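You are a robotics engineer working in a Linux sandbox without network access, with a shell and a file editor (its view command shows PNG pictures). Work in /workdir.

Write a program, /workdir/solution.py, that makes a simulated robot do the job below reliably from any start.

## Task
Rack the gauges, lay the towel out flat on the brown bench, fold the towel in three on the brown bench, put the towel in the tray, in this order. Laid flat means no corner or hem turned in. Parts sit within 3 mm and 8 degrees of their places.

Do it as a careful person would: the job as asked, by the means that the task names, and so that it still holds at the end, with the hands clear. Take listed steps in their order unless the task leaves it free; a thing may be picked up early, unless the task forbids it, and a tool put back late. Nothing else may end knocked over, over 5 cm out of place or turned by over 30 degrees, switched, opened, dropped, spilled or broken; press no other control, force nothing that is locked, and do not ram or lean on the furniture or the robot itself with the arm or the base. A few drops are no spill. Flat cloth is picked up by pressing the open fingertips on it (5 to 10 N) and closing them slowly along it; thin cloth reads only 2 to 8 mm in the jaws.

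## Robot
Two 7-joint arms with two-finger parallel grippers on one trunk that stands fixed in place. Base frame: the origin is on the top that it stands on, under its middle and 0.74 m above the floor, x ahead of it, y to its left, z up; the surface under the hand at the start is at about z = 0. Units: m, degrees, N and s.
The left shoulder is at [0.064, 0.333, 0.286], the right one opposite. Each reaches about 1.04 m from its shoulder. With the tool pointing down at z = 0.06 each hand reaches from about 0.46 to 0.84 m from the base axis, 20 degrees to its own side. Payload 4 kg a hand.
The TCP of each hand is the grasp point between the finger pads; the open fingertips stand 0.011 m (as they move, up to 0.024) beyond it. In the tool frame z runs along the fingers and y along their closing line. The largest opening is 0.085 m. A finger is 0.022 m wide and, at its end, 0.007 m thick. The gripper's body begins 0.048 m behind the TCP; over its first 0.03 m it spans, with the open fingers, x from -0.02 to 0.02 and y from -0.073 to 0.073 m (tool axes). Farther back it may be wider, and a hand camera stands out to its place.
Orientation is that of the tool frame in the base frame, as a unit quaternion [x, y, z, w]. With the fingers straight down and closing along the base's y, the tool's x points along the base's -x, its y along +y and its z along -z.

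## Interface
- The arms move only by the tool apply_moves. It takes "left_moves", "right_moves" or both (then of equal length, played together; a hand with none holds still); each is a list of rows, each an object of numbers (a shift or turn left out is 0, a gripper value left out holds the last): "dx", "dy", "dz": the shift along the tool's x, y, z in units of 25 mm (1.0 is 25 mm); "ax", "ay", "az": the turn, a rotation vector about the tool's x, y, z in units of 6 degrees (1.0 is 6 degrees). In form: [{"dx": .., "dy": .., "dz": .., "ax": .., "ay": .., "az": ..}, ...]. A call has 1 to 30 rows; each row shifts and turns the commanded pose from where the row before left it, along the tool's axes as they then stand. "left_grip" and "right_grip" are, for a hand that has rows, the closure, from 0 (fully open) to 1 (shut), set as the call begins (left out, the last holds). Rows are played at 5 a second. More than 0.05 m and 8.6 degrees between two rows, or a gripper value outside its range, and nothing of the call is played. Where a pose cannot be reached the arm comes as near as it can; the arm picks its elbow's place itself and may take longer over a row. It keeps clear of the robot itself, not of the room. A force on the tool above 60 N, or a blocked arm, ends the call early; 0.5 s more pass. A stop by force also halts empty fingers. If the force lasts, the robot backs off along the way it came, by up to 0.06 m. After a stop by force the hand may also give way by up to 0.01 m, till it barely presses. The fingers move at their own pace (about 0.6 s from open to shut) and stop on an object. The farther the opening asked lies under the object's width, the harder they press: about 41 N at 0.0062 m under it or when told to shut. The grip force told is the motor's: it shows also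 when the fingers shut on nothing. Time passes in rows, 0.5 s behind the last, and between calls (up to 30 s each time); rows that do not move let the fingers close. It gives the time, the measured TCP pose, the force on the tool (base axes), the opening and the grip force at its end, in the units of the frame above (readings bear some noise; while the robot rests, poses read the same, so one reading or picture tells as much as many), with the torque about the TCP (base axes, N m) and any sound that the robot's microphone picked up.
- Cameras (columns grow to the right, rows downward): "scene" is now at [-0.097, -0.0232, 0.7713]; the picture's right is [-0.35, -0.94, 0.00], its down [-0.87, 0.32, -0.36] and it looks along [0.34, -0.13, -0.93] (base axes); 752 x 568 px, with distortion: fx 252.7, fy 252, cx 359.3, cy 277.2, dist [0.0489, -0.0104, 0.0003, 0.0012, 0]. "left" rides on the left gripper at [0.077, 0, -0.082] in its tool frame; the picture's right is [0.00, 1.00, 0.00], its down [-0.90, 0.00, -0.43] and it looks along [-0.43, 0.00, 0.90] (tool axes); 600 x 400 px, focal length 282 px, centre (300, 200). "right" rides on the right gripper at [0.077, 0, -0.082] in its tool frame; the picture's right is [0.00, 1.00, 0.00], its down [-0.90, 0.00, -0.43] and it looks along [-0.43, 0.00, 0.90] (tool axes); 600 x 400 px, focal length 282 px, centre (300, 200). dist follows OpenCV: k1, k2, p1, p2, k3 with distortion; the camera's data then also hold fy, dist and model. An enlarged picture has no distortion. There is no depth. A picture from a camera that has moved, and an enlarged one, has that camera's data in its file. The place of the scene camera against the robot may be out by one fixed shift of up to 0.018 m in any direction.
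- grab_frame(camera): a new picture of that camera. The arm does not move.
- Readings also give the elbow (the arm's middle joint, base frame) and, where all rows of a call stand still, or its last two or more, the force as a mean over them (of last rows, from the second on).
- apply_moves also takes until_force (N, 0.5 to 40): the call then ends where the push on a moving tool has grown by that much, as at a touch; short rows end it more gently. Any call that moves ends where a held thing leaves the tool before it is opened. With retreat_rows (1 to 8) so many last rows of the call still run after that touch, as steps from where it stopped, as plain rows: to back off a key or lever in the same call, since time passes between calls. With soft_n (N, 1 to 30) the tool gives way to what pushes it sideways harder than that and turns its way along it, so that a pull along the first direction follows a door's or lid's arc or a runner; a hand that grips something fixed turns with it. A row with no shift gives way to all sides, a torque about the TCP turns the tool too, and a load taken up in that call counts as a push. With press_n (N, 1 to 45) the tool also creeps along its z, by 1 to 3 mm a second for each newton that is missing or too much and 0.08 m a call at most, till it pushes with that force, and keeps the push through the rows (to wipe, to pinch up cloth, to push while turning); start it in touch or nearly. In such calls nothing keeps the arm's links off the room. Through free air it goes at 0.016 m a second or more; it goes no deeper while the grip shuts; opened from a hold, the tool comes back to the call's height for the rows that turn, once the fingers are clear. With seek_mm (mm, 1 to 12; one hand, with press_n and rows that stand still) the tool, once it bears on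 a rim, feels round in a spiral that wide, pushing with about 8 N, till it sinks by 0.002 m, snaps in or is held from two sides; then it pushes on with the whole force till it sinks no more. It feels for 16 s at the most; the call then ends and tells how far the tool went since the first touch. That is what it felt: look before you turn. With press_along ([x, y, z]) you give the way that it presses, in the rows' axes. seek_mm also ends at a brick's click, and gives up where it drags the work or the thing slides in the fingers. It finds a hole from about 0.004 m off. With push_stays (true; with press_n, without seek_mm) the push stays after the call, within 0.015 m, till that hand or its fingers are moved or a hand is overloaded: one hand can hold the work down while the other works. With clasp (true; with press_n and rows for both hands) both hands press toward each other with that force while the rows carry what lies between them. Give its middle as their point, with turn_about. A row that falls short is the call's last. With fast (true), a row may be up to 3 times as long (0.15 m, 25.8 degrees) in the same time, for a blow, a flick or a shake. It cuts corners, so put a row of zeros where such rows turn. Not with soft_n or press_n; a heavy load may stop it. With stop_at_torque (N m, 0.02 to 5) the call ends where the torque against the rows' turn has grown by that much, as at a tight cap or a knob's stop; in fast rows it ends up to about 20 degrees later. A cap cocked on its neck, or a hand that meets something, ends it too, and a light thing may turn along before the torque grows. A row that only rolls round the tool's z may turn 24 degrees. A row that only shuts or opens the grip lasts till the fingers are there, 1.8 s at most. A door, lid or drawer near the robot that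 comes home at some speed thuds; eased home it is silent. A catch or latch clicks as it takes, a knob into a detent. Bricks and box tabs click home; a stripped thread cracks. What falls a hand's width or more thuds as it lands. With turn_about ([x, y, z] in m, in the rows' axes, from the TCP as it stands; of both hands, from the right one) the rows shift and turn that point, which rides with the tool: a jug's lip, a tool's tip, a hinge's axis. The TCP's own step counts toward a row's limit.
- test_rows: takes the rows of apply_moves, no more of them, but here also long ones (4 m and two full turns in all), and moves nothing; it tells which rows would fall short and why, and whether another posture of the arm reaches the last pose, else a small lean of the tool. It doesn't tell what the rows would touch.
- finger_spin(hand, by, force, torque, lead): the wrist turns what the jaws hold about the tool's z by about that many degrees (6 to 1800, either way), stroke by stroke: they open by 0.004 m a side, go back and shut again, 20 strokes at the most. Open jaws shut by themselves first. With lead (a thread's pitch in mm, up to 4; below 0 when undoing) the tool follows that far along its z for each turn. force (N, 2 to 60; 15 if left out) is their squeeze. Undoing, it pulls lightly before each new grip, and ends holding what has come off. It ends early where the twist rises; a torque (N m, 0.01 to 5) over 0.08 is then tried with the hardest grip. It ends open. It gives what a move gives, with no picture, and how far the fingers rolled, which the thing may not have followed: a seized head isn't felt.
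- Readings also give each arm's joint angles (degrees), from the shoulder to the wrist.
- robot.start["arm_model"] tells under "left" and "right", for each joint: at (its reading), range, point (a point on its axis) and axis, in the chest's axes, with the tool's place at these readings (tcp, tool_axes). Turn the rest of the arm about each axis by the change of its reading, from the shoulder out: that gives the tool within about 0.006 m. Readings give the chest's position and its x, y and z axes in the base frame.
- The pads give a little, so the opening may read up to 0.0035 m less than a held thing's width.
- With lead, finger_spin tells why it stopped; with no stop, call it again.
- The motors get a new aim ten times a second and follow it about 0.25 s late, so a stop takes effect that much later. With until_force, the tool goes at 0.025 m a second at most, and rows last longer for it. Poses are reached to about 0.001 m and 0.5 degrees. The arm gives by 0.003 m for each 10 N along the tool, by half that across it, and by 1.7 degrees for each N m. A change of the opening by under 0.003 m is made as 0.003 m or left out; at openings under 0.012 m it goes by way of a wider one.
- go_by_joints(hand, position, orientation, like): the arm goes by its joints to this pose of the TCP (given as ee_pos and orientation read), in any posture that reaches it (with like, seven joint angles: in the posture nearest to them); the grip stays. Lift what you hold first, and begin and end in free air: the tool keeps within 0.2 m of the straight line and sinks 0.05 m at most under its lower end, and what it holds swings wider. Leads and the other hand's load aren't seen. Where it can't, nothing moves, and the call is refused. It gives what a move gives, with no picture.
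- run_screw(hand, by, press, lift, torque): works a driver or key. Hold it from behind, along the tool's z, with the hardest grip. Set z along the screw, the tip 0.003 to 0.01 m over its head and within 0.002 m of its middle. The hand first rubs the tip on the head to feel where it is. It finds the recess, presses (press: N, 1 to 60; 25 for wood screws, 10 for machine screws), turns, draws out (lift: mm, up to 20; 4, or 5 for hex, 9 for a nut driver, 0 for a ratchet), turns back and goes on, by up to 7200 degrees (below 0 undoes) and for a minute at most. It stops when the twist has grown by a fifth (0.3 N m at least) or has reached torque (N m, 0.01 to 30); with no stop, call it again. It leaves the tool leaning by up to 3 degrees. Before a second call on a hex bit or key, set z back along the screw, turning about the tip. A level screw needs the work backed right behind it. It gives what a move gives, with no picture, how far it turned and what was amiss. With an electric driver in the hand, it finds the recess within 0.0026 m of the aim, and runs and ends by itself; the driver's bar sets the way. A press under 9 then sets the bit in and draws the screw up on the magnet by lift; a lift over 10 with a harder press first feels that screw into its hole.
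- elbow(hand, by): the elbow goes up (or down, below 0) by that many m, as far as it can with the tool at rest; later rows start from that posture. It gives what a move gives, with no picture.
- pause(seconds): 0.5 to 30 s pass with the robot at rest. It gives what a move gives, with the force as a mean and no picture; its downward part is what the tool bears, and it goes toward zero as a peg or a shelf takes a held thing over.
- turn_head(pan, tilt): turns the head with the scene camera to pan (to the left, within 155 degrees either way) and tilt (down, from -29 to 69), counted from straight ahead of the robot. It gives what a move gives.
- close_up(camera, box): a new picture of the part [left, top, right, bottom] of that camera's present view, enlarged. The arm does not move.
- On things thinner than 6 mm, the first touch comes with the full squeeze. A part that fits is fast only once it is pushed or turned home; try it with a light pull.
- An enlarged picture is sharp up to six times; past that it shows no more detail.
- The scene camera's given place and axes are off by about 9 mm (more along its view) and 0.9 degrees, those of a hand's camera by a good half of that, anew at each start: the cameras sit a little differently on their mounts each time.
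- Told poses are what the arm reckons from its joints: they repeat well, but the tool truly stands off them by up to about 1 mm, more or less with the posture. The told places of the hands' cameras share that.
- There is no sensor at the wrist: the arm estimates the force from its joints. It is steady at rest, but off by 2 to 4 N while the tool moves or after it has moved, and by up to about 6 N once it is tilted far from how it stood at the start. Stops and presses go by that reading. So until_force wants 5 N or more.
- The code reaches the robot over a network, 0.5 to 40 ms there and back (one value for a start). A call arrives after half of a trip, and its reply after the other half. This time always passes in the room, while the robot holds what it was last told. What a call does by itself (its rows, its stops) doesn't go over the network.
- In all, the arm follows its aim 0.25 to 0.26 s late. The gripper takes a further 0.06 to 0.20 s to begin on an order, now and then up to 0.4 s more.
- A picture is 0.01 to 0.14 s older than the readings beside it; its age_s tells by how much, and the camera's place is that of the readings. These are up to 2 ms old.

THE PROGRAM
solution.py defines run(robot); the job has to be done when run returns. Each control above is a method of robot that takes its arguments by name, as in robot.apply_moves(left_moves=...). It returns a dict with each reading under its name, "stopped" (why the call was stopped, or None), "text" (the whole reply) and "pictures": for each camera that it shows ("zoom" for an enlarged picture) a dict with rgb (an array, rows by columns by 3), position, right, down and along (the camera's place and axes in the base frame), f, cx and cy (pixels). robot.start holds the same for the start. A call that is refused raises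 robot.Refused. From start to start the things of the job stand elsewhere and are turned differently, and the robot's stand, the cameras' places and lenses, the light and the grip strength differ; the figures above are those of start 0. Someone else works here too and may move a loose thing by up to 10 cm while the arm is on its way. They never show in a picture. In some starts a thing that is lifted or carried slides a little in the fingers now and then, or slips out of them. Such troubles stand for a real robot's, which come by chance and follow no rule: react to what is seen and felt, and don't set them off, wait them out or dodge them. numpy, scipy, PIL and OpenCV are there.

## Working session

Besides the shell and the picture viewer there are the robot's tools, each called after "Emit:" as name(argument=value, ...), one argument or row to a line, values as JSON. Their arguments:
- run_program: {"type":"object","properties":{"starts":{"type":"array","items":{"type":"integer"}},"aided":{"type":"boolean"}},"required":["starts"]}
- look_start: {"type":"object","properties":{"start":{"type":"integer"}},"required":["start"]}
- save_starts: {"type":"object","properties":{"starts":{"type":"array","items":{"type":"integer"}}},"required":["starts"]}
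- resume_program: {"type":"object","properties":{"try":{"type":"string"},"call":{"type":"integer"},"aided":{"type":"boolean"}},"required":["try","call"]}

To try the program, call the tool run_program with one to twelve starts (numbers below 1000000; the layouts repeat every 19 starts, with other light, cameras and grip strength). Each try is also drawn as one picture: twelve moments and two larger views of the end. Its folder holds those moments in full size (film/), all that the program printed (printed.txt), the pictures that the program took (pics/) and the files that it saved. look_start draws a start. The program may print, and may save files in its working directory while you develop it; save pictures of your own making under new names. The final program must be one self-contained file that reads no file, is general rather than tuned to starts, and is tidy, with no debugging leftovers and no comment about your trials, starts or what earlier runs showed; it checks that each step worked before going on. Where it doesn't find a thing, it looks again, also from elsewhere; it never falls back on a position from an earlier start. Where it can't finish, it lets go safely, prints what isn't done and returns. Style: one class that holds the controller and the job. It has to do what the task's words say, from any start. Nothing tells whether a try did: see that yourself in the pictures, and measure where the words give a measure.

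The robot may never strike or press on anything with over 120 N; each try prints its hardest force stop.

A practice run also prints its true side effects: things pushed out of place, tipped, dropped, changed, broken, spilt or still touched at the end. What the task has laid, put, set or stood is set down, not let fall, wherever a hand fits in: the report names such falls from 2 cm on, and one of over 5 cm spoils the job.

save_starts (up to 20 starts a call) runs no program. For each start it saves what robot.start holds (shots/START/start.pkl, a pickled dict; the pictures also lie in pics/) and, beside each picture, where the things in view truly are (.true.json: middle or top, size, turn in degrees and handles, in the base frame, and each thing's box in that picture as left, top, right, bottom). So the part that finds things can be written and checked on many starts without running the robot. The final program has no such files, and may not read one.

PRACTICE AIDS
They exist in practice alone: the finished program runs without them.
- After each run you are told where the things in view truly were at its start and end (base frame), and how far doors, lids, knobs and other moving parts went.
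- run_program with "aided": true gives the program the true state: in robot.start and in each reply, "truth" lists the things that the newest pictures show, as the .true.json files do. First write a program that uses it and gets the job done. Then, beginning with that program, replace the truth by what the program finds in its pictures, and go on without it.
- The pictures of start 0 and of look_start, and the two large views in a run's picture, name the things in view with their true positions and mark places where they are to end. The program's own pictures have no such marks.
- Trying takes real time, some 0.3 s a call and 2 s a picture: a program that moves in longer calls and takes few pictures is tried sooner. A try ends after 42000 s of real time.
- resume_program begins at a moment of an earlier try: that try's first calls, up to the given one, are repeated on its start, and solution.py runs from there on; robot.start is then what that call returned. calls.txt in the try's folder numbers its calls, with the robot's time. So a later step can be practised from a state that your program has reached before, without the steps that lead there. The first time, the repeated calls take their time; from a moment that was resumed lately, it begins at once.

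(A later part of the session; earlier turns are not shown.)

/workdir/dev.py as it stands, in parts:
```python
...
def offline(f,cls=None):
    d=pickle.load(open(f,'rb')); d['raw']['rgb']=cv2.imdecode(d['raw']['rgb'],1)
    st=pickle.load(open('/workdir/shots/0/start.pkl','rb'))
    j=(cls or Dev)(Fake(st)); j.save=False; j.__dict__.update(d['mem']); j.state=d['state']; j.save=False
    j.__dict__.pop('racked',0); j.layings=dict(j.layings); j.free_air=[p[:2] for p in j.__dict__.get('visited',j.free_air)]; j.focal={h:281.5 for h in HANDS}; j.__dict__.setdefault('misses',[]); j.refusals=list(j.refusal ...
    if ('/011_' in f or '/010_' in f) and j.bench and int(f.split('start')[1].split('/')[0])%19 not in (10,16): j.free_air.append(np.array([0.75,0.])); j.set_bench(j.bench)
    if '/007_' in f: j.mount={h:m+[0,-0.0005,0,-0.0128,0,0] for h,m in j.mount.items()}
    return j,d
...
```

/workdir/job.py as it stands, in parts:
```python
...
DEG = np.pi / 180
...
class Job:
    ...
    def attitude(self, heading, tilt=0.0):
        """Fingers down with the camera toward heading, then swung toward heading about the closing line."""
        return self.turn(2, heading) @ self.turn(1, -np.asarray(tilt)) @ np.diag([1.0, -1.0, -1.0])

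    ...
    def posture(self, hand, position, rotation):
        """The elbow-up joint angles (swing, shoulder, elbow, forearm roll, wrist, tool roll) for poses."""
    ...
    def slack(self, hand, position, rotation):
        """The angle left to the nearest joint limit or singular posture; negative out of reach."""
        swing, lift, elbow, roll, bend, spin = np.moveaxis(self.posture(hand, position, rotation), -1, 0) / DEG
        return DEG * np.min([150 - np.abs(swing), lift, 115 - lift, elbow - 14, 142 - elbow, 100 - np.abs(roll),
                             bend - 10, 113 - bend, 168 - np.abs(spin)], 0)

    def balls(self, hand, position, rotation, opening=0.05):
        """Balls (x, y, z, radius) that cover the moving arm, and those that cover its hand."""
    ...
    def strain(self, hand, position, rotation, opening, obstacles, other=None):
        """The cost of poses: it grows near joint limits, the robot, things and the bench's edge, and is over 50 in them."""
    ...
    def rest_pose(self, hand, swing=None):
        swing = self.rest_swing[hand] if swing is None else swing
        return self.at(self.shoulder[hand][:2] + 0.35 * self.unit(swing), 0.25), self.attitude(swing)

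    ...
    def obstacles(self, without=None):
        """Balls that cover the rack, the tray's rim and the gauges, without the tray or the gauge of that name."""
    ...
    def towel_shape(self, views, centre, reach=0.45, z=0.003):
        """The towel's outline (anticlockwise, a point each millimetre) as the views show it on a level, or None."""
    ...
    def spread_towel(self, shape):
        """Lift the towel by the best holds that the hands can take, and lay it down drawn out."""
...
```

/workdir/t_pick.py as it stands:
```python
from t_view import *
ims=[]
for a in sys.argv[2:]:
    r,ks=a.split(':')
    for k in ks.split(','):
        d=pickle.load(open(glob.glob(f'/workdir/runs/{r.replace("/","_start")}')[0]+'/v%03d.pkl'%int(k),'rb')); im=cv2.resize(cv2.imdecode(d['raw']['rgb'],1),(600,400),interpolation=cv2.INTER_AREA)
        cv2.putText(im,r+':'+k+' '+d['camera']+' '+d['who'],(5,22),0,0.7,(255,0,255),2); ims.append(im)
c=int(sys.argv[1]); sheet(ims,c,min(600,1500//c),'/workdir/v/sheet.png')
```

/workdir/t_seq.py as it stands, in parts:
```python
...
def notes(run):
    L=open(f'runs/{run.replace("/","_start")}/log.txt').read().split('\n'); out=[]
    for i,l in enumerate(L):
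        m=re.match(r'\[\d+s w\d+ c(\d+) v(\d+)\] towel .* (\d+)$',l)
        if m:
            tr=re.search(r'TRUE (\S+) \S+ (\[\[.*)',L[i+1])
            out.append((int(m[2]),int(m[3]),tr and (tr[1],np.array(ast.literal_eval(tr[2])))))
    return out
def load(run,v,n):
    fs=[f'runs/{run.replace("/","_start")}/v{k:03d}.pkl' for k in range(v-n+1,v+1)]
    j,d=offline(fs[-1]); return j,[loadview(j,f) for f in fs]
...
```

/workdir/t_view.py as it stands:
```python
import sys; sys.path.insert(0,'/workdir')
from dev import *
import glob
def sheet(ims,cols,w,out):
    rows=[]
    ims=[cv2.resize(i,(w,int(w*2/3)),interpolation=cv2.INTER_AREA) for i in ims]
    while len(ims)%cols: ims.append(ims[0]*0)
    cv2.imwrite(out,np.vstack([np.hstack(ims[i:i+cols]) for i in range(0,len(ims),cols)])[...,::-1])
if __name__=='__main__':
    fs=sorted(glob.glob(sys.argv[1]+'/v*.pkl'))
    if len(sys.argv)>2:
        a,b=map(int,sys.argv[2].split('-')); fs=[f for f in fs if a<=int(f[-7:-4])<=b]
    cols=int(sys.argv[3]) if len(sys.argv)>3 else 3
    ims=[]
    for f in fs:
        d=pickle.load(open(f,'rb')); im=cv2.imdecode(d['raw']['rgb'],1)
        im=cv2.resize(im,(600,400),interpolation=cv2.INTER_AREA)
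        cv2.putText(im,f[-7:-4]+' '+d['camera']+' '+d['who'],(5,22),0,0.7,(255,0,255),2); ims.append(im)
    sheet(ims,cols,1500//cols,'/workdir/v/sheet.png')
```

```bash
cd /workdir; head -20 runs/014_start105/calls.txt | cut -c1-330; ls runs/014_start105/ | grep -v '^v[0-9]'; cat runs/014_start105/printed.txt; python3 - <<'EOF'
from dev import *
for r in ('014_start105','012_start86'):
  for k in range(1,11):
    d=pickle.load(open(f'runs/{r}/v{k:03d}.pkl','rb')); s=d['state']
    print(k,d['camera'],d['who'],s['time_s'],s['left_ee_pos'],s['left_joint angles'],s['left_elbow'],s['right_elbow'],s['stopped'],s['left_contact_force'])
EOF
python3 t_pick.py 2 014/105:7,8,9,1
```

```text
1 7.8 s go_by_joints
2 7.9 s grab_frame
3 16.8 s go_by_joints
4 16.8 s grab_frame
5 17.3 s grab_frame
6 17.4 s grab_frame
7 23.1 s go_by_joints
8 23.2 s grab_frame
9 29.0 s go_by_joints
10 29.0 s grab_frame
11 34.2 s go_by_joints
12 34.2 s grab_frame
13 39.9 s go_by_joints
14 40.0 s grab_frame
15 41.3 s turn_head
16 41.4 s grab_frame
17 46.5 s go_by_joints
18 50.5 s go_by_joints
19 50.5 s grab_frame
20 55.0 s go_by_joints
calls.txt
film
film.png
log.txt
pics
printed.txt
solution.py
Done.
1 left calibrate/get_ready 7.8 [0.4101, 0.3299, 0.2505] [-2.2, 9.5, -2.2, 107.2, 0.3, 63.3, -0.3] [0.1289, 0.338, 0.7011] [0.228, -0.4679, 0.6459] None [0.4, 0.6, 0.3]
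2 right calibrate/get_ready 16.8 [0.4099, 0.3301, 0.2497] [-2.2, 9.5, -2.2, 107.3, 0.3, 63.2, -0.2] [0.1289, 0.338, 0.7011] [0.13, -0.339, 0.701] None [0.4, 1.0, 0.4]
3 left get_ready/attempt 16.8 [0.4099, 0.3301, 0.2497] [-2.2, 9.5, -2.2, 107.3, 0.3, 63.2, -0.2] [0.1289, 0.338, 0.7011] [0.13, -0.339, 0.701] None [0.4, 1.0, 0.4]
4 right get_ready/attempt 16.8 [0.4099, 0.3301, 0.2497] [-2.2, 9.5, -2.2, 107.3, 0.3, 63.2, -0.2] [0.1289, 0.338, 0.7011] [0.13, -0.339, 0.701] None [0.4, 1.0, 0.4]
5 left get_ready/attempt 23.1 [0.4099, 0.3307, 0.2497] [1.6, 9.3, 2.2, 107.5, -0.4, 63.0, -99.0] [0.128, 0.3339, 0.701] [0.13, -0.339, 0.701] None [0.2, 0.1, 0.6]
6 right get_ready/attempt 29.0 [0.4099, 0.3308, 0.2497] [1.5, 9.3, 2.2, 107.5, -0.4, 63.0, -98.9] [0.128, 0.3339, 0.701] [0.1281, -0.331, 0.701] None [0.2, 0.1, 0.7]
7 left get_ready/attempt 34.2 [0.4111, 0.3307, 0.2446] [1.3, -8.1, 0.9, 136.6, 2.6, 19.5, -9.8] [0.0009, 0.3369, 0.7021] [0.1281, -0.331, 0.701] None [-0.6, 0.6, -0.1]
8 right get_ready/attempt 39.9 [0.411, 0.3306, 0.2444] [1.3, -8.1, 0.9, 136.6, 2.6, 19.5, -9.8] [0.0009, 0.3369, 0.7021] [-0.013, -0.338, 0.7001] None [-0.7, 0.8, -0.5]
9 scene get_ready/attempt 41.3 [0.411, 0.3306, 0.2444] [1.3, -8.1, 0.9, 136.6, 2.6, 19.5, -9.8] [0.0009, 0.3369, 0.7021] [-0.0129, -0.3371, 0.7] None [-0.8, 0.8, -0.4]
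10 left look_round/survey 50.5 [0.3614, 0.5424, 0.3427] [-33.0, 10.3, 3.1, 88.6, -0.7, 84.4, 1.0] [0.1201, 0.3759, 0.7002] [0.1301, -0.3319, 0.7008] None [0.8, 0.2, -0.2]
1 left calibrate/get_ready 7.8 [0.4098, 0.3305, 0.2501] [0.1, 9.4, 0.6, 107.3, -0.1, 63.3, 0.4] [0.1291, 0.3349, 0.7011] [0.2268, -0.459, 0.6502] None [0.2, -0.9, -0.2]
2 right calibrate/get_ready 16.8 [0.4097, 0.3306, 0.25] [0.1, 9.4, 0.5, 107.3, -0.1, 63.3, 0.5] [0.1291, 0.3349, 0.7011] [0.129, -0.3391, 0.7011] None [0.2, -0.9, -0.2]
3 left get_ready/attempt 16.8 [0.4097, 0.3306, 0.25] [0.1, 9.4, 0.5, 107.3, -0.1, 63.3, 0.5] [0.1291, 0.3349, 0.7011] [0.129, -0.3391, 0.7011] None [0.2, -0.9, -0.2]
4 right get_ready/attempt 16.8 [0.4097, 0.3306, 0.25] [0.1, 9.4, 0.5, 107.3, -0.1, 63.3, 0.5] [0.1291, 0.3349, 0.7011] [0.129, -0.3391, 0.7011] None [0.2, -0.9, -0.2]
5 left get_ready/attempt 23.1 [0.4096, 0.3304, 0.2499] [3.4, 9.3, 4.2, 107.5, -0.6, 63.2, -99.0] [0.1279, 0.3312, 0.701] [0.129, -0.3391, 0.7011] None [0.1, -0.1, 0.0]
6 right get_ready/attempt 28.9 [0.4096, 0.3305, 0.2499] [3.4, 9.3, 4.2, 107.5, -0.6, 63.2, -98.9] [0.1279, 0.3312, 0.701] [0.1277, -0.3309, 0.7009] None [0.0, -0.1, 0.1]
7 left get_ready/attempt 34.3 [0.4105, 0.3286, 0.2431] [-0.2, -8.2, -0.4, 137.4, 0.7, 18.1, -4.8] [-0.0001, 0.3349, 0.7018] [0.1277, -0.3309, 0.7009] None [0.9, 0.6, 0.2]
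8 right get_ready/attempt 40.0 [0.4102, 0.3286, 0.2431] [-0.3, -8.2, -0.5, 137.4, 0.7, 18.2, -4.9] [-0.0001, 0.3349, 0.7018] [-0.0129, -0.3389, 0.6998] None [0.2, 0.3, -0.9]
9 scene get_ready/attempt 41.4 [0.4102, 0.3286, 0.2431] [-0.3, -8.2, -0.5, 137.4, 0.7, 18.2, -4.9] [-0.0001, 0.3349, 0.7018] [-0.0129, -0.3389, 0.6998] None [0.2, 0.3, -0.9]
10 left look_round/survey 50.6 [0.3615, 0.5415, 0.3424] [-33.5, 10.2, 2.2, 88.6, -0.3, 84.4, 0.8] [0.1201, 0.376, 0.7001] [0.1279, -0.336, 0.701] None [0.0, -0.4, -0.5]
```

View /workdir/v/sheet.png

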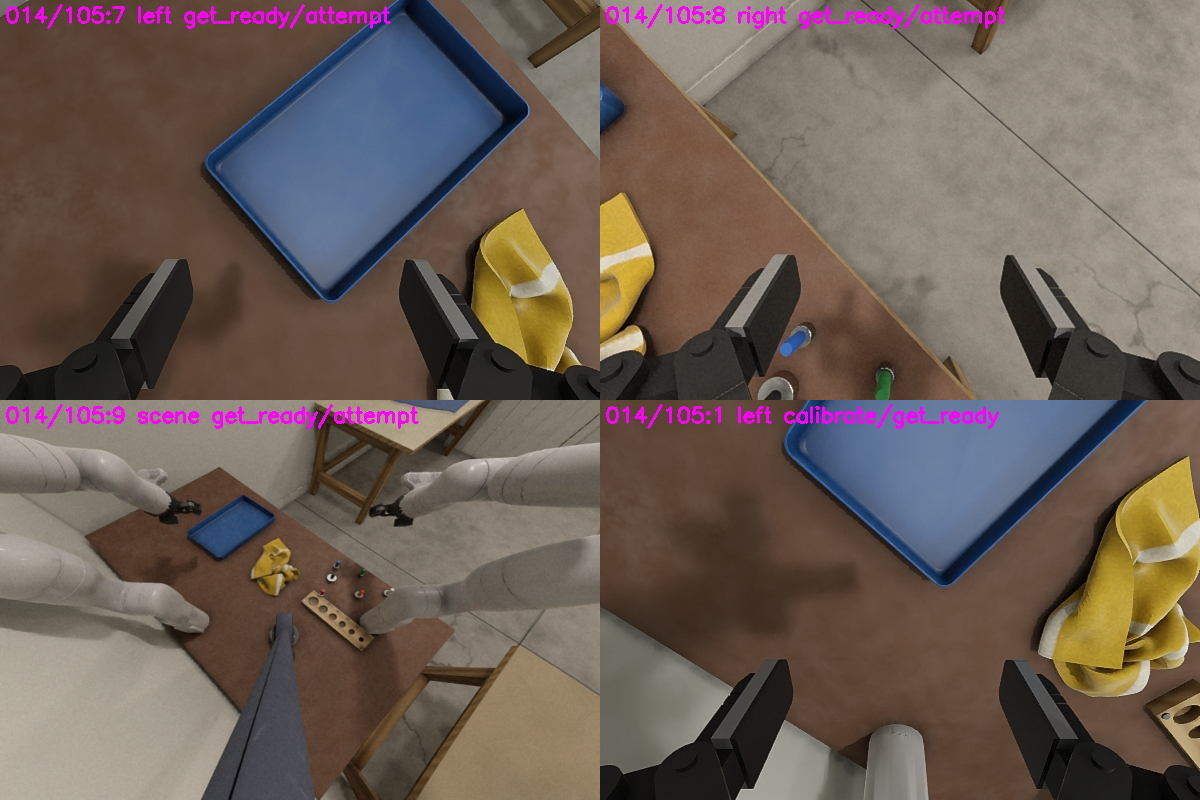

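```bash
cd /workdir; for r in 96 110 112; do grep -B8 -A8 "arm near the other" runs/014_start$r/log.txt | cut -c1-300; echo; done; grep -l "arm near the other" runs/*/log.txt; python3 - <<'EOF'
from dev import *
j,d=offline('runs/014_start105/v007.pkl')
for dx in (0,0.05,0.07,0.09):
    p=j.rest_pose('left',0.0)[0]+[dx,0,0]; print(dx,j.posture('left',p,j.attitude(0,35*DEG))/DEG, j.balls('left',p,j.attitude(0,35*DEG))[1][:,[0,3]].sum(1).max())
EOF
```

```text
[222s w664 c126 v39] choice 3.6 0.28 False [array([0.3706, 0.082 ]), array([0.4695, 0.2556])]
[222s w669 c126 v39] laying 0.28 (['right', 'left'], array([0.35 , 0.162]), -90, 0.08, [np.int64(1), np.int64(-1)]) 6.7
[222s w669 c126 v39] chosen 3.6 0.28 False [('right', 0), ('left', 90)]
[241s w705 c131 v40] sight right [ 0.0089 -0.003 ] 0.0035 166
[241s w707 c132 v41] sight left [-0.0014 -0.0001] 0.0004 148
[247s w750 c135 v41] touch [(array([ 0.0003, -0.    , -0.0009]), array([ 2. , -1.9,  0.2])), (array([ 0.0005, -0.0001, -0.0005]), array([-1. , -0.2,  0.3]))]
[254s w830 c137 v41] pinched [(0.0076, 9.4), (0.0044, 35.5)]
[264s w955 c139 v41] elbow off left 0.137 [-64.7, 31.7, -75.2, 52.4, 14.7, 101.3, 3.5]
[264s w955 c139 v41] !! stopped in row 12 (left hand): the arm was blocked (arm near the other arm); the commanded pose is now the measured one []
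[264s w955 c139 v41] taut [array([ 2.1, -2.2, -3.3]), array([ 0.5, -1.9, -1. ])] stopped in row 12 (left hand): the arm was blocked (arm near the other arm); the commanded pose is now the measured one
[265s w963 c140 v41] elbow off left 0.138 [-65.7, 31.3, -75.5, 53.2, 14.2, 101.0, 3.7]
[265s w963 c140 v41] span 0.35122726535341064
[265s w964 c140 v41] laying 0.351 None 50
[267s w980 c141 v41] raised left [-64.3, 28.8, -68.0, 53.2, 9.0, 100.5, 7.1]
[269s w1002 c142 v41] elbow off left 0.15 [-63.2, 27.7, -84.7, 59.6, 32.4, 99.4, -6.7]
[269s w1002 c142 v41] laid [(0.0072, array([ 1.6, -3.5, -4.1])), (0.004, array([-0.4, -0.6, -1.4]))] [array([0.1928, 0.4444, 0.4927]), array([0.4978, 0.4626, 0.494 ])]
[270s w1010 c143 v41] raised left [-63.2, 27.7, -84.8, 59.6, 32.3, 99.5, -6.7]
[274s w1063 c144 v41] elbow off left 0.162 [14.7, 61.3, -46.7, 79.1, 47.6, 60.1, -70.5]

[215s w677 c126 v39] choice 3.0 0.28 False [array([0.463 , 0.2379]), array([0.367 , 0.0568])]
[215s w687 c126 v39] laying 0.28 (['right', 'left'], array([0.35, 0.21]), -90, 0.035, [np.int64(1), np.int64(-1)]) 10.3
[215s w687 c126 v39] chosen 3.0 0.28 False [('right', 0), ('left', 90)]
[235s w736 c131 v40] sight right [0.0052 0.0001] 0.003 173
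[235s w737 c132 v41] sight left [-0.0022  0.0009] 0.0003 157
[241s w786 c135 v41] touch [(array([ 0.0001,  0.0002, -0.0041]), array([-0.9,  1. ,  0.7])), (array([ 0.    ,  0.    , -0.0009]), array([-0.8, -0.6,  2.2]))]
[248s w866 c137 v41] pinched [(0.0076, 11.4), (0.0043, 33.0)]
[259s w1005 c139 v41] elbow off left 0.144 [-64.2, 33.3, -77.9, 51.4, 17.7, 101.8, 2.5]
[259s w1005 c139 v41] !! stopped in row 14 (left hand): the arm was blocked (arm near the other arm); the commanded pose is now the measured one []
[259s w1005 c139 v41] taut [array([-0.2, -0.6, -0.7]), array([-0.5, -0.1, -1. ])] stopped in row 14 (left hand): the arm was blocked (arm near the other arm); the commanded pose is now the measured one
[260s w1014 c140 v41] elbow off left 0.144 [-65.2, 32.9, -78.3, 52.2, 17.2, 101.6, 2.7]
[260s w1014 c140 v41] span 0.35842890825575907
[260s w1015 c140 v41] laying 0.358 None 50
[261s w1034 c141 v41] raised left [-64.8, 32.0, -75.6, 52.1, 15.3, 101.4, 4.0]
[264s w1062 c142 v41] elbow off left 0.175 [-62.1, 32.7, -91.9, 57.6, 38.4, 103.0, -9.5]
[264s w1062 c142 v41] laid [(0.0073, array([ 0.3, -2.5, -1. ])), (0.0043, array([-0.2, -0.4, -0.6]))] [array([0.1907, 0.4483, 0.4927]), array([0.503 , 0.4653, 0.494 ])]
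[264s w1072 c143 v41] raised left [-62.0, 32.5, -91.6, 57.7, 38.5, 102.8, -9.9]
[266s w1097 c144 v41] elbow off left 0.2 [-59.6, 39.4, -89.7, 64.5, 34.5, 100.3, -14.0]

[240s w721 c138 v43] choice 5.4 0.28 False [array([0.3844, 0.3355]), array([0.1685, 0.3071])]
[240s w723 c138 v43] laying 0.28 (['left', 'right'], array([0.35, 0.21]), 90, 0.035, [np.int64(1), np.int64(-1)]) 11.0
[240s w723 c138 v43] chosen 3.8 0.28 False [('right', 0), ('left', 90)]
[268s w786 c143 v44] sight right [0.0067 0.0009] 0.0031 161
[268s w788 c144 v45] sight left [-0.0059 -0.0048] 0.0024 156
[274s w830 c147 v45] touch [(array([-0.0004, -0.0004, -0.0005]), array([ 0.9, -0.3,  1.5])), (array([ 0.0003, -0.0011, -0.0033]), array([ 1.4, -0.3,  2.4]))]
[281s w923 c149 v45] pinched [(0.0072, 9.7), (0.0059, 6.2)]
[293s w1063 c151 v45] elbow off left 0.145 [-63.4, 33.9, -78.9, 50.6, 18.7, 102.6, 1.6]
[293s w1063 c151 v45] !! stopped in row 14 (left hand): the arm was blocked (arm near the other arm); the commanded pose is now the measured one []
[293s w1063 c151 v45] taut [array([-0.3, -1.8, -0.3]), array([ 0.7,  0.1, -0.7])] stopped in row 14 (left hand): the arm was blocked (arm near the other arm); the commanded pose is now the measured one
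[294s w1073 c152 v45] elbow off left 0.146 [-64.5, 33.5, -79.3, 51.4, 18.3, 102.4, 1.8]
[294s w1073 c152 v45] span 0.35858748738459206
[294s w1073 c152 v45] laying 0.359 None 50
[295s w1090 c153 v45] raised left [-64.1, 32.7, -76.8, 51.3, 16.4, 102.1, 3.0]
[298s w1126 c154 v45] elbow off left 0.171 [-62.1, 32.0, -90.3, 57.6, 36.9, 102.2, -9.0]
[298s w1126 c154 v45] laid [(0.0068, array([ 1.9, -1.4, -2.6])), (0.0043, array([-0.4, -1.6, -0.8]))] [array([0.1914, 0.4485, 0.4927]), array([0.5038, 0.4646, 0.494 ])]
[298s w1142 c155 v45] raised left [-62.1, 32.0, -90.3, 57.6, 36.9, 102.2, -9.0]
[300s w1167 c156 v45] elbow off left 0.198 [-60.8, 39.3, -89.5, 64.0, 33.0, 99.4, -12.3]

runs/011_start58/log.txt
runs/011_start62/log.txt
runs/012_start87/log.txt
runs/014_start110/log.txt
runs/014_start112/log.txt
runs/014_start96/log.txt
0 [  0.      -9.9596 138.7074   0.      16.2522  -0.    ] 0.4483807061783479
0.05 [  0.      -2.4341 132.5887   0.      14.8454  -0.    ] 0.4983807061783479
0.07 [  0.       0.3327 129.9107   0.      14.7565  -0.    ] 0.5183807061783479
0.09 [  0.       2.9922 127.1162   0.      14.8917  -0.    ] 0.5383807061783479
```

```bash
cd /workdir; cat t_chk2.py; cat > t_str.py <<'EOF'
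from t_seq import *
class Stop(Exception): pass
for a in sys.argv[1:]:
    run,v=a.split(':'); n=[x for x in notes(run) if x[0]==int(v)][0][1]
    j,vs=load(run,int(v),n); sh=j.towel_shape(vs,j.heap.mean(0)); j.heap=sh.cells; j.layings={}
    j.note=lambda *a: print('  ',*a) if a[0] in('chosen','laying') else None
    def pinch(plans,shape):
        P={h:(p.poses[0][4],p.poses[1][4]) for h,p in plans.items()}
        if len(P)<2: return False
        h0,h1=P; t=[P[h][0]+TIP*P[h][1][:,2] for h in P]; s=np.linalg.norm(t[1]-t[0]); w=(t[1]-t[0])/s
        print('   tips',t)
        for S in (s,0.31,0.40,0.46):
            Q={h:(P[h][0]+k*w*(S-s)/2,P[h][1]) for h,k in zip(P,(-1,1))}
            B={h:j.balls(h,*Q[h],0.02) for h in Q}
            print('   span %.2f'%S,'arm-arm %.3f'%j.gap(B[h0][0],B[h1][0]),'tool-arm %.3f %.3f'%(j.gap(B[h0][1],B[h1][0]),j.gap(B[h1][1],B[h0][0])),'tool-tool %.3f'%j.gap(B[h0][1],B[h1][1]),
              'slack',[round(j.slack(h,*Q[h])/DEG) for h in Q],'strain',[round(float(j.strain(h,*Q[h],0.02,j.obstacles(),Q[OTHER[h]])),1) for h in Q])
        return False
    j.pinch=pinch; print(a); j.spread_towel(sh)
EOF
python3 t_str.py 014/96:39 014/110:39 014/112:43 014/100:39 014/104:49 014/98:42 014/102:42 014/99:50 014/101:53
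```

```text
from t_seq import *
cache={}
for a in sys.argv[1:]:
    run,*sel=a.split(':'); N=[x for x in notes(run) if not sel or str(x[0]) in sel[0].split(',')]
    for v,n,tr in N:
        j,vs=load(run,v,n); sh=j.towel_shape(vs,j.heap.mean(0)); L=[]
        j.log=lambda *a:L.append(a); j.last_holds=np.full((1,2),np.inf)
        if run not in cache: cache[run]=(j.find_homes(),{})
        j.homes,j.layings=cache[run]
        j.pinch=lambda plans,shape:False
        t=time.time()
        try: j.spread_towel(sh)
        except RuntimeError as e: print(e)
        print(run,v,tr[0],'%.0fs'%(time.time()-t),L[-1][1:])
        for c,l in zip(L[0:8:2],L[1:8:2]):
            if c[0]=='choice': print('      ',c[1],round(c[2],2),c[3],l[2] and (l[2][0][0][0],l[2][1].round(2),*l[2][2:]),l[3])
014/96:39
   laying 0.28 (['right', 'left'], array([0.35 , 0.162]), -90, 0.08, [np.int64(1), np.int64(-1)]) 6.7
   chosen 3.2 0.28 False [('right', 0), ('left', 90)]
   tips [array([0.2412, 0.4615, 0.4758]), array([0.4562, 0.4625, 0.4767])]
   span 0.22 arm-arm 0.088 tool-arm 0.030 0.242 tool-tool 0.093 slack [7, 10] strain [0.0, 0.0]
   span 0.31 arm-arm 0.074 tool-arm -0.038 0.296 tool-tool 0.180 slack [15, 9] strain [63.8, 63.8]
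   span 0.40 arm-arm 0.101 tool-arm -0.076 0.359 tool-tool 0.265 slack [19, 7] strain [83.7, 83.8]
   span 0.46 arm-arm 0.137 tool-arm -0.043 0.404 tool-tool 0.322 slack [21, 5] strain [66.0, 69.4]
014/110:39
   laying 0.28 (['right', 'left'], array([0.35, 0.21]), -90, 0.035, [np.int64(1), np.int64(-1)]) 10.3
   chosen 3.2 0.28 False [('right', 0), ('left', 90)]
   tips [array([0.243 , 0.4652, 0.4758]), array([0.458 , 0.4648, 0.4767])]
   span 0.22 arm-arm 0.086 tool-arm 0.029 0.242 tool-tool 0.093 slack [4, 9] strain [0.3, 0.0]
   span 0.31 arm-arm 0.072 tool-arm -0.039 0.296 tool-tool 0.180 slack [13, 9] strain [64.1, 64.1]
   span 0.40 arm-arm 0.100 tool-arm -0.075 0.359 tool-tool 0.265 slack [17, 7] strain [83.5, 83.5]
   span 0.46 arm-arm 0.137 tool-arm -0.041 0.404 tool-tool 0.322 slack [19, 4] strain [65.1, 68.4]
014/112:43
   laying 0.28 (['right', 'left'], array([0.35, 0.21]), -90, 0.035, [np.int64(1), np.int64(-1)]) 10.8
   laying 0.44 (['right', 'left'], array([0.35, 0.21]), 0, 0.08, [np.int64(1), np.int64(-1)]) 8.0
   laying 0.0 (['left'], array([0.326, 0.222]), 90, 0.08, [0]) 6.4
   laying 0.28 (['left', 'right'], array([0.35, 0.21]), 90, 0.035, [np.int64(1), np.int64(-1)]) 11.0
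   laying 0.0 (['left'], array([0.326, 0.222]), 90, 0.08, [0]) 7.0
   laying 0.28 None 50
   chosen 4.0 0.28 False [('right', 0), ('left', 90)]
   tips [array([0.2432, 0.4653, 0.4758]), array([0.4582, 0.4647, 0.4767])]
   span 0.22 arm-arm 0.086 tool-arm 0.029 0.242 tool-tool 0.093 slack [4, 9] strain [0.3, 0.0]
   span 0.31 arm-arm 0.072 tool-arm -0.039 0.296 tool-tool 0.180 slack [13, 9] strain [64.1, 64.1]
   span 0.40 arm-arm 0.100 tool-arm -0.075 0.359 tool-tool 0.265 slack [17, 7] strain [83.4, 83.4]
   span 0.46 arm-arm 0.137 tool-arm -0.041 0.404 tool-tool 0.322 slack [19, 4] strain [65.1, 68.3]
014/100:39
   laying 0.28 (['right', 'left'], array([0.35 , 0.162]), 90, 0.08, [np.int64(1), np.int64(-1)]) 8.0
   laying 0.28 (['right', 'left'], array([0.35 , 0.162]), 90, 0.08, [np.int64(1), np.int64(-1)]) 7.4
   chosen 3.7 0.28 False [('right', 180), ('left', 270)]
   tips [array([ 0.4577, -0.1379,  0.4738]), array([ 0.2427, -0.1381,  0.4767])]
   span 0.22 arm-arm 0.088 tool-arm 0.143 0.067 tool-tool 0.048 slack [8, 11] strain [0.0, 0.0]
   span 0.31 arm-arm 0.131 tool-arm 0.231 0.077 tool-tool 0.135 slack [13, 10] strain [0.0, 0.0]
   span 0.40 arm-arm 0.173 tool-arm 0.317 0.067 tool-tool 0.222 slack [18, 9] strain [0.0, 0.0]
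   span 0.46 arm-arm 0.202 tool-arm 0.375 0.067 tool-tool 0.278 slack [16, 9] strain [0.0, 0.0]
014/104:49
   laying 0.28 (['right', 'left'], array([ 0.35 , -0.018]), 90, 0.08, [np.int64(1), np.int64(-1)]) 4.5
   chosen 3.4 0.28 False [('right', 112), ('left', 270)]
   tips [array([ 0.4584, -0.3177,  0.4767]), array([ 0.2434, -0.3183,  0.4792])]
   span 0.22 arm-arm 0.142 tool-arm 0.235 0.056 tool-tool 0.074 slack [9, 28] strain [0.0, 0.0]
   span 0.31 arm-arm 0.136 tool-arm 0.297 0.002 tool-tool 0.156 slack [8, 25] strain [52.8, 52.3]
   span 0.40 arm-arm 0.160 tool-arm 0.366 -0.028 tool-tool 0.237 slack [5, 24] strain [61.0, 60.0]
   span 0.46 arm-arm 0.197 tool-arm 0.415 -0.005 tool-tool 0.294 slack [2, 23] strain [54.1, 53.5]
014/98:42
   laying 0.28 (['left', 'right'], array([0.35, 0.21]), 90, 0.035, [np.int64(1), np.int64(-1)]) 10.0
   laying 0.28 (['right', 'left'], array([0.35, 0.21]), 90, 0.08, [np.int64(1), np.int64(-1)]) 10.8
   laying 0.28 (['left', 'right'], array([0.314, 0.234]), 105, 0.08, [np.int64(-1), np.int64(-1)]) 9.5
   chosen 3.2 0.28 False [('left', 90), ('right', 0)]
   tips [array([ 0.4579, -0.0448,  0.4767]), array([ 0.2429, -0.0452,  0.468 ])]
   span 0.22 arm-arm 0.061 tool-arm 0.082 0.064 tool-tool 0.072 slack [17, 5] strain [0.0, 0.1]
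   span 0.31 arm-arm 0.119 tool-arm 0.164 0.112 tool-tool 0.159 slack [23, 2] strain [0.0, 0.6]
   span 0.40 arm-arm 0.175 tool-arm 0.247 0.118 tool-tool 0.245 slack [19, 0] strain [0.0, 51.1]
   span 0.46 arm-arm 0.216 tool-arm 0.305 0.126 tool-tool 0.304 slack [7, -1] strain [0.0, 51.4]
014/102:42
   laying 0.28 (['right', 'left'], array([ 0.338, -0.018]), 90, 0.08, [np.int64(1), np.int64(-1)]) 3.4
   laying 0.28 (['right', 'left'], array([ 0.338, -0.09 ]), -90, 0.08, [np.int64(1), np.int64(-1)]) 6.9
   chosen 4.2 0.28 False [('right', 90), ('left', 270)]
   tips [array([ 0.4485, -0.3187,  0.482 ]), array([ 0.2236, -0.3173,  0.4792])]
   span 0.22 arm-arm 0.155 tool-arm 0.266 0.056 tool-tool 0.088 slack [7, 27] strain [0.0, 0.0]
   span 0.31 arm-arm 0.145 tool-arm 0.316 0.013 tool-tool 0.149 slack [12, 24] strain [51.1, 0.8]
   span 0.40 arm-arm 0.161 tool-arm 0.379 -0.022 tool-tool 0.228 slack [12, 23] strain [60.5, 58.1]
   span 0.46 arm-arm 0.188 tool-arm 0.424 -0.011 tool-tool 0.283 slack [11, 22] strain [56.2, 54.8]
014/99:50
   laying 0.28 (['left', 'right'], array([0.35 , 0.198]), 90, 0.035, [np.int64(1), np.int64(-1)]) 8.5
   laying 0.44 (['left', 'right'], array([0.35 , 0.162]), 180, 0.08, [np.int64(1), np.int64(-1)]) 3.7
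   chosen 4.4 0.44 False [('left', 90), ('right', 270)]
   tips [array([0.5701, 0.2935, 0.308 ]), array([0.5699, 0.03  , 0.3138])]
   span 0.26 arm-arm 0.167 tool-arm 0.185 0.177 tool-tool 0.091 slack [26, 34] strain [0.0, 0.0]
   span 0.31 arm-arm 0.209 tool-arm 0.229 0.220 tool-tool 0.138 slack [26, 31] strain [0.0, 0.0]
   span 0.40 arm-arm 0.290 tool-arm 0.315 0.300 tool-tool 0.228 slack [26, 27] strain [0.0, 0.0]
   span 0.46 arm-arm 0.341 tool-arm 0.373 0.348 tool-tool 0.288 slack [26, 25] strain [0.0, 0.0]
014/101:53
   laying 0.44 (['left', 'right'], array([ 0.266, -0.066]), 150, 0.08, [np.int64(1), np.int64(-1)]) 2.9
   chosen 5.1 0.44 False [('left', 90), ('right', 270)]
   tips [array([ 0.5234, -0.0596,  0.308 ]), array([ 0.3902, -0.2915,  0.3108])]
   span 0.27 arm-arm 0.077 tool-arm 0.088 0.107 tool-tool 0.070 slack [13, 11] strain [0.0, 0.0]
   span 0.31 arm-arm 0.120 tool-arm 0.130 0.148 tool-tool 0.112 slack [13, 9] strain [0.0, 0.0]
   span 0.40 arm-arm 0.210 tool-arm 0.218 0.235 tool-tool 0.201 slack [14, 5] strain [0.0, 0.1]
   span 0.46 arm-arm 0.270 tool-arm 0.277 0.294 tool-tool 0.260 slack [15, 3] strain [0.0, 0.4]
```

```bash
cd /workdir; grep -B5 -A3 "joint 4" runs/014_start100/log.txt runs/014_start104/log.txt runs/014_start110/log.txt -h | cut -c1-280; python3 - <<'EOF'
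import pickle
st=pickle.load(open('shots/0/start.pkl','rb')); print(st['arm_model']['right']['range'])
EOF
```

```text
[257s w888 c135 v41] pinched [(0.0041, 19.9), (0.0048, 13.0)]
[267s w981 c137 v41] taut [array([-4.1,  1.2, -1.2]), array([4.5, 0.4, 0.2])] stopped in row 21 (right hand): the force on the tool changed by as much as was asked; the commanded pose now lies on the row's line, as far along as the tool got
[267s w987 c138 v41] span 0.41370277222927276
[267s w991 c138 v41] laying 0.414 None 50
[272s w1021 c139 v41] laid [(0.0036, array([-1.9,  0.2, -1.5])), (0.0043, array([ 1.2,  1.1, -0.4]))] [array([ 0.5289, -0.138 ,  0.4968]), array([ 0.1622, -0.1305,  0.4968])]
[279s w1100 c140 v41] !! None ['right hand out of reach, approached as far as the arm can: row 22 (row 22: joint 4 at its end (1 is at the shoulder); short by 0.011 m and 0.0 degrees)']
[279s w1100 c140 v41] laid [(0.0036, array([-3.1, -0.9, -0.7])), (0.0043, array([ 3.2,  0.8, -0.3]))] [array([0.5416, 0.3058, 0.0387]), array([0.1703, 0.3279, 0.0442])]
[284s w1130 c143 v41] !! None ['right hand out of reach, approached as far as the arm can: row 1 (row 1: joint 4 at its end (1 is at the shoulder); short by 0.021 m and 0.0 degrees)']
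[286s w1132 c144 v41] !! None ['right hand out of reach, approached as far as the arm can: row 2 (row 2: joint 4 at its end (1 is at the shoulder); short by 0.025 m and 0.0 degrees)']
[299s w1167 c150 v42] towel [0.3398 0.214 ] 179 [0.4118 0.2836] 0.882 1
[299s w1167 c150 v42]    TRUE 0.91 0.009 [[0.549, 0.347, -0.044], [0.537, 0.081, -0.041], [0.132, 0.086, 0.003], [0.147, 0.359, 0.005]]
[299s w1167 c150 v42] choice 0.7 0.28 True [array([0.1657, 0.3385]), array([0.1536, 0.1015])]
--
[333s w1109 c177 v51] pinched [(0.0076, 24.0), (0.005, 31.4)]
[344s w1278 c179 v51] taut [array([-4. ,  0.6,  0.1]), array([ 2.7, -1.3, -1.4])] stopped in row 19 (left hand): the force on the tool changed by as much as was asked; the commanded pose now lies on the row's line, as far along as the tool got
[345s w1285 c180 v51] span 0.39445388827623573
[345s w1290 c180 v51] laying 0.394 None 50
[350s w1348 c181 v51] laid [(0.0063, array([-1.6,  0.5, -1.8])), (0.005, array([ 2.3, -1.5, -1.8]))] [array([ 0.5246, -0.3262,  0.4989]), array([ 0.1729, -0.305 ,  0.4991])]
[356s w1427 c182 v51] !! None ['right hand out of reach, approached as far as the arm can: row 21 (row 21: joint 4 at its end (1 is at the shoulder); short by 0.009 m and 0.0 degrees)']
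[356s w1427 c182 v51] laid [(0.0063, array([-2.9, -0.8,  0.4])), (0.005, array([ 3.5, -1.2, -0.4]))] [array([0.5364, 0.1276, 0.0473]), array([0.1716, 0.1255, 0.0443])]
[361s w1466 c185 v51] !! None ['right hand out of reach, approached as far as the arm can: row 1 (row 1: joint 4 at its end (1 is at the shoulder); short by 0.027 m and 0.0 degrees)']
[362s w1471 c186 v51] !! None ['right hand out of reach, approached as far as the arm can: row 1 (row 1: joint 4 at its end (1 is at the shoulder); short by 0.009 m and 0.0 degrees)']
[380s w1524 c195 v53] towel [0.3549 0.0549] 2 [0.3812 0.2742] 0.782 2
[380s w1524 c195 v53]    TRUE 0.82 0.009 [[0.545, 0.193, -0.062], [0.533, -0.064, -0.088], [0.179, -0.089, 0.003], [0.158, 0.182, 0.005]]
[380s w1524 c195 v53] choice 1.1 0.28 True [array([0.1813, 0.1646]), array([ 0.1993, -0.0656])]
--
[661s w3740 c303 v65] sight right [-0.0021  0.0048] 0.0008 161
[661s w3742 c304 v66] sight left [-0.0024  0.0041] 0.0008 169
[666s w3804 c307 v66] touch [(array([0.0003, 0.0004, 0.0068]), array([-1.1, -0.7,  1.6])), (array([ 0.0002, -0.0006,  0.002 ]), array([-0.6, -1.7,  2.5]))]
[670s w3881 c309 v66] pinched [(0.0069, 26.9), (0.0089, 40.7)]
[679s w4024 c311 v66] carried [0.005, 0.0089]
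[684s w4105 c314 v66] !! None ['right hand out of reach, approached as far as the arm can: row 2 (row 2: joint 4 at its end (1 is at the shoulder); short by 0.021 m and 0.0 degrees)']
[701s w4149 c320 v67] tray at namespace(centre=array([0.3109, 0.4073]), angle=np.float64(3.326829306875256), size=array([0.35, 0.22]), score=np.float64(0.696272126083554))
[701s w4151 c321 v68] towel [0.3178 0.4058] 10 [0.2869 0.1652] 0.352 1
[701s w4151 c321 v68]    TRUE 0.37 0.033 [[0.191, 0.307, 0.007], [0.454, 0.352, 0.033], [0.445, 0.481, 0.018], [0.175, 0.448, 0.027]]
[[-175.0, 175.0], [-126.0, 126.0], [-175.0, 175.0], [2.0, 145.0], [-175.0, 175.0], [-117.0, 117.0], [-175.0, 175.0]]
```

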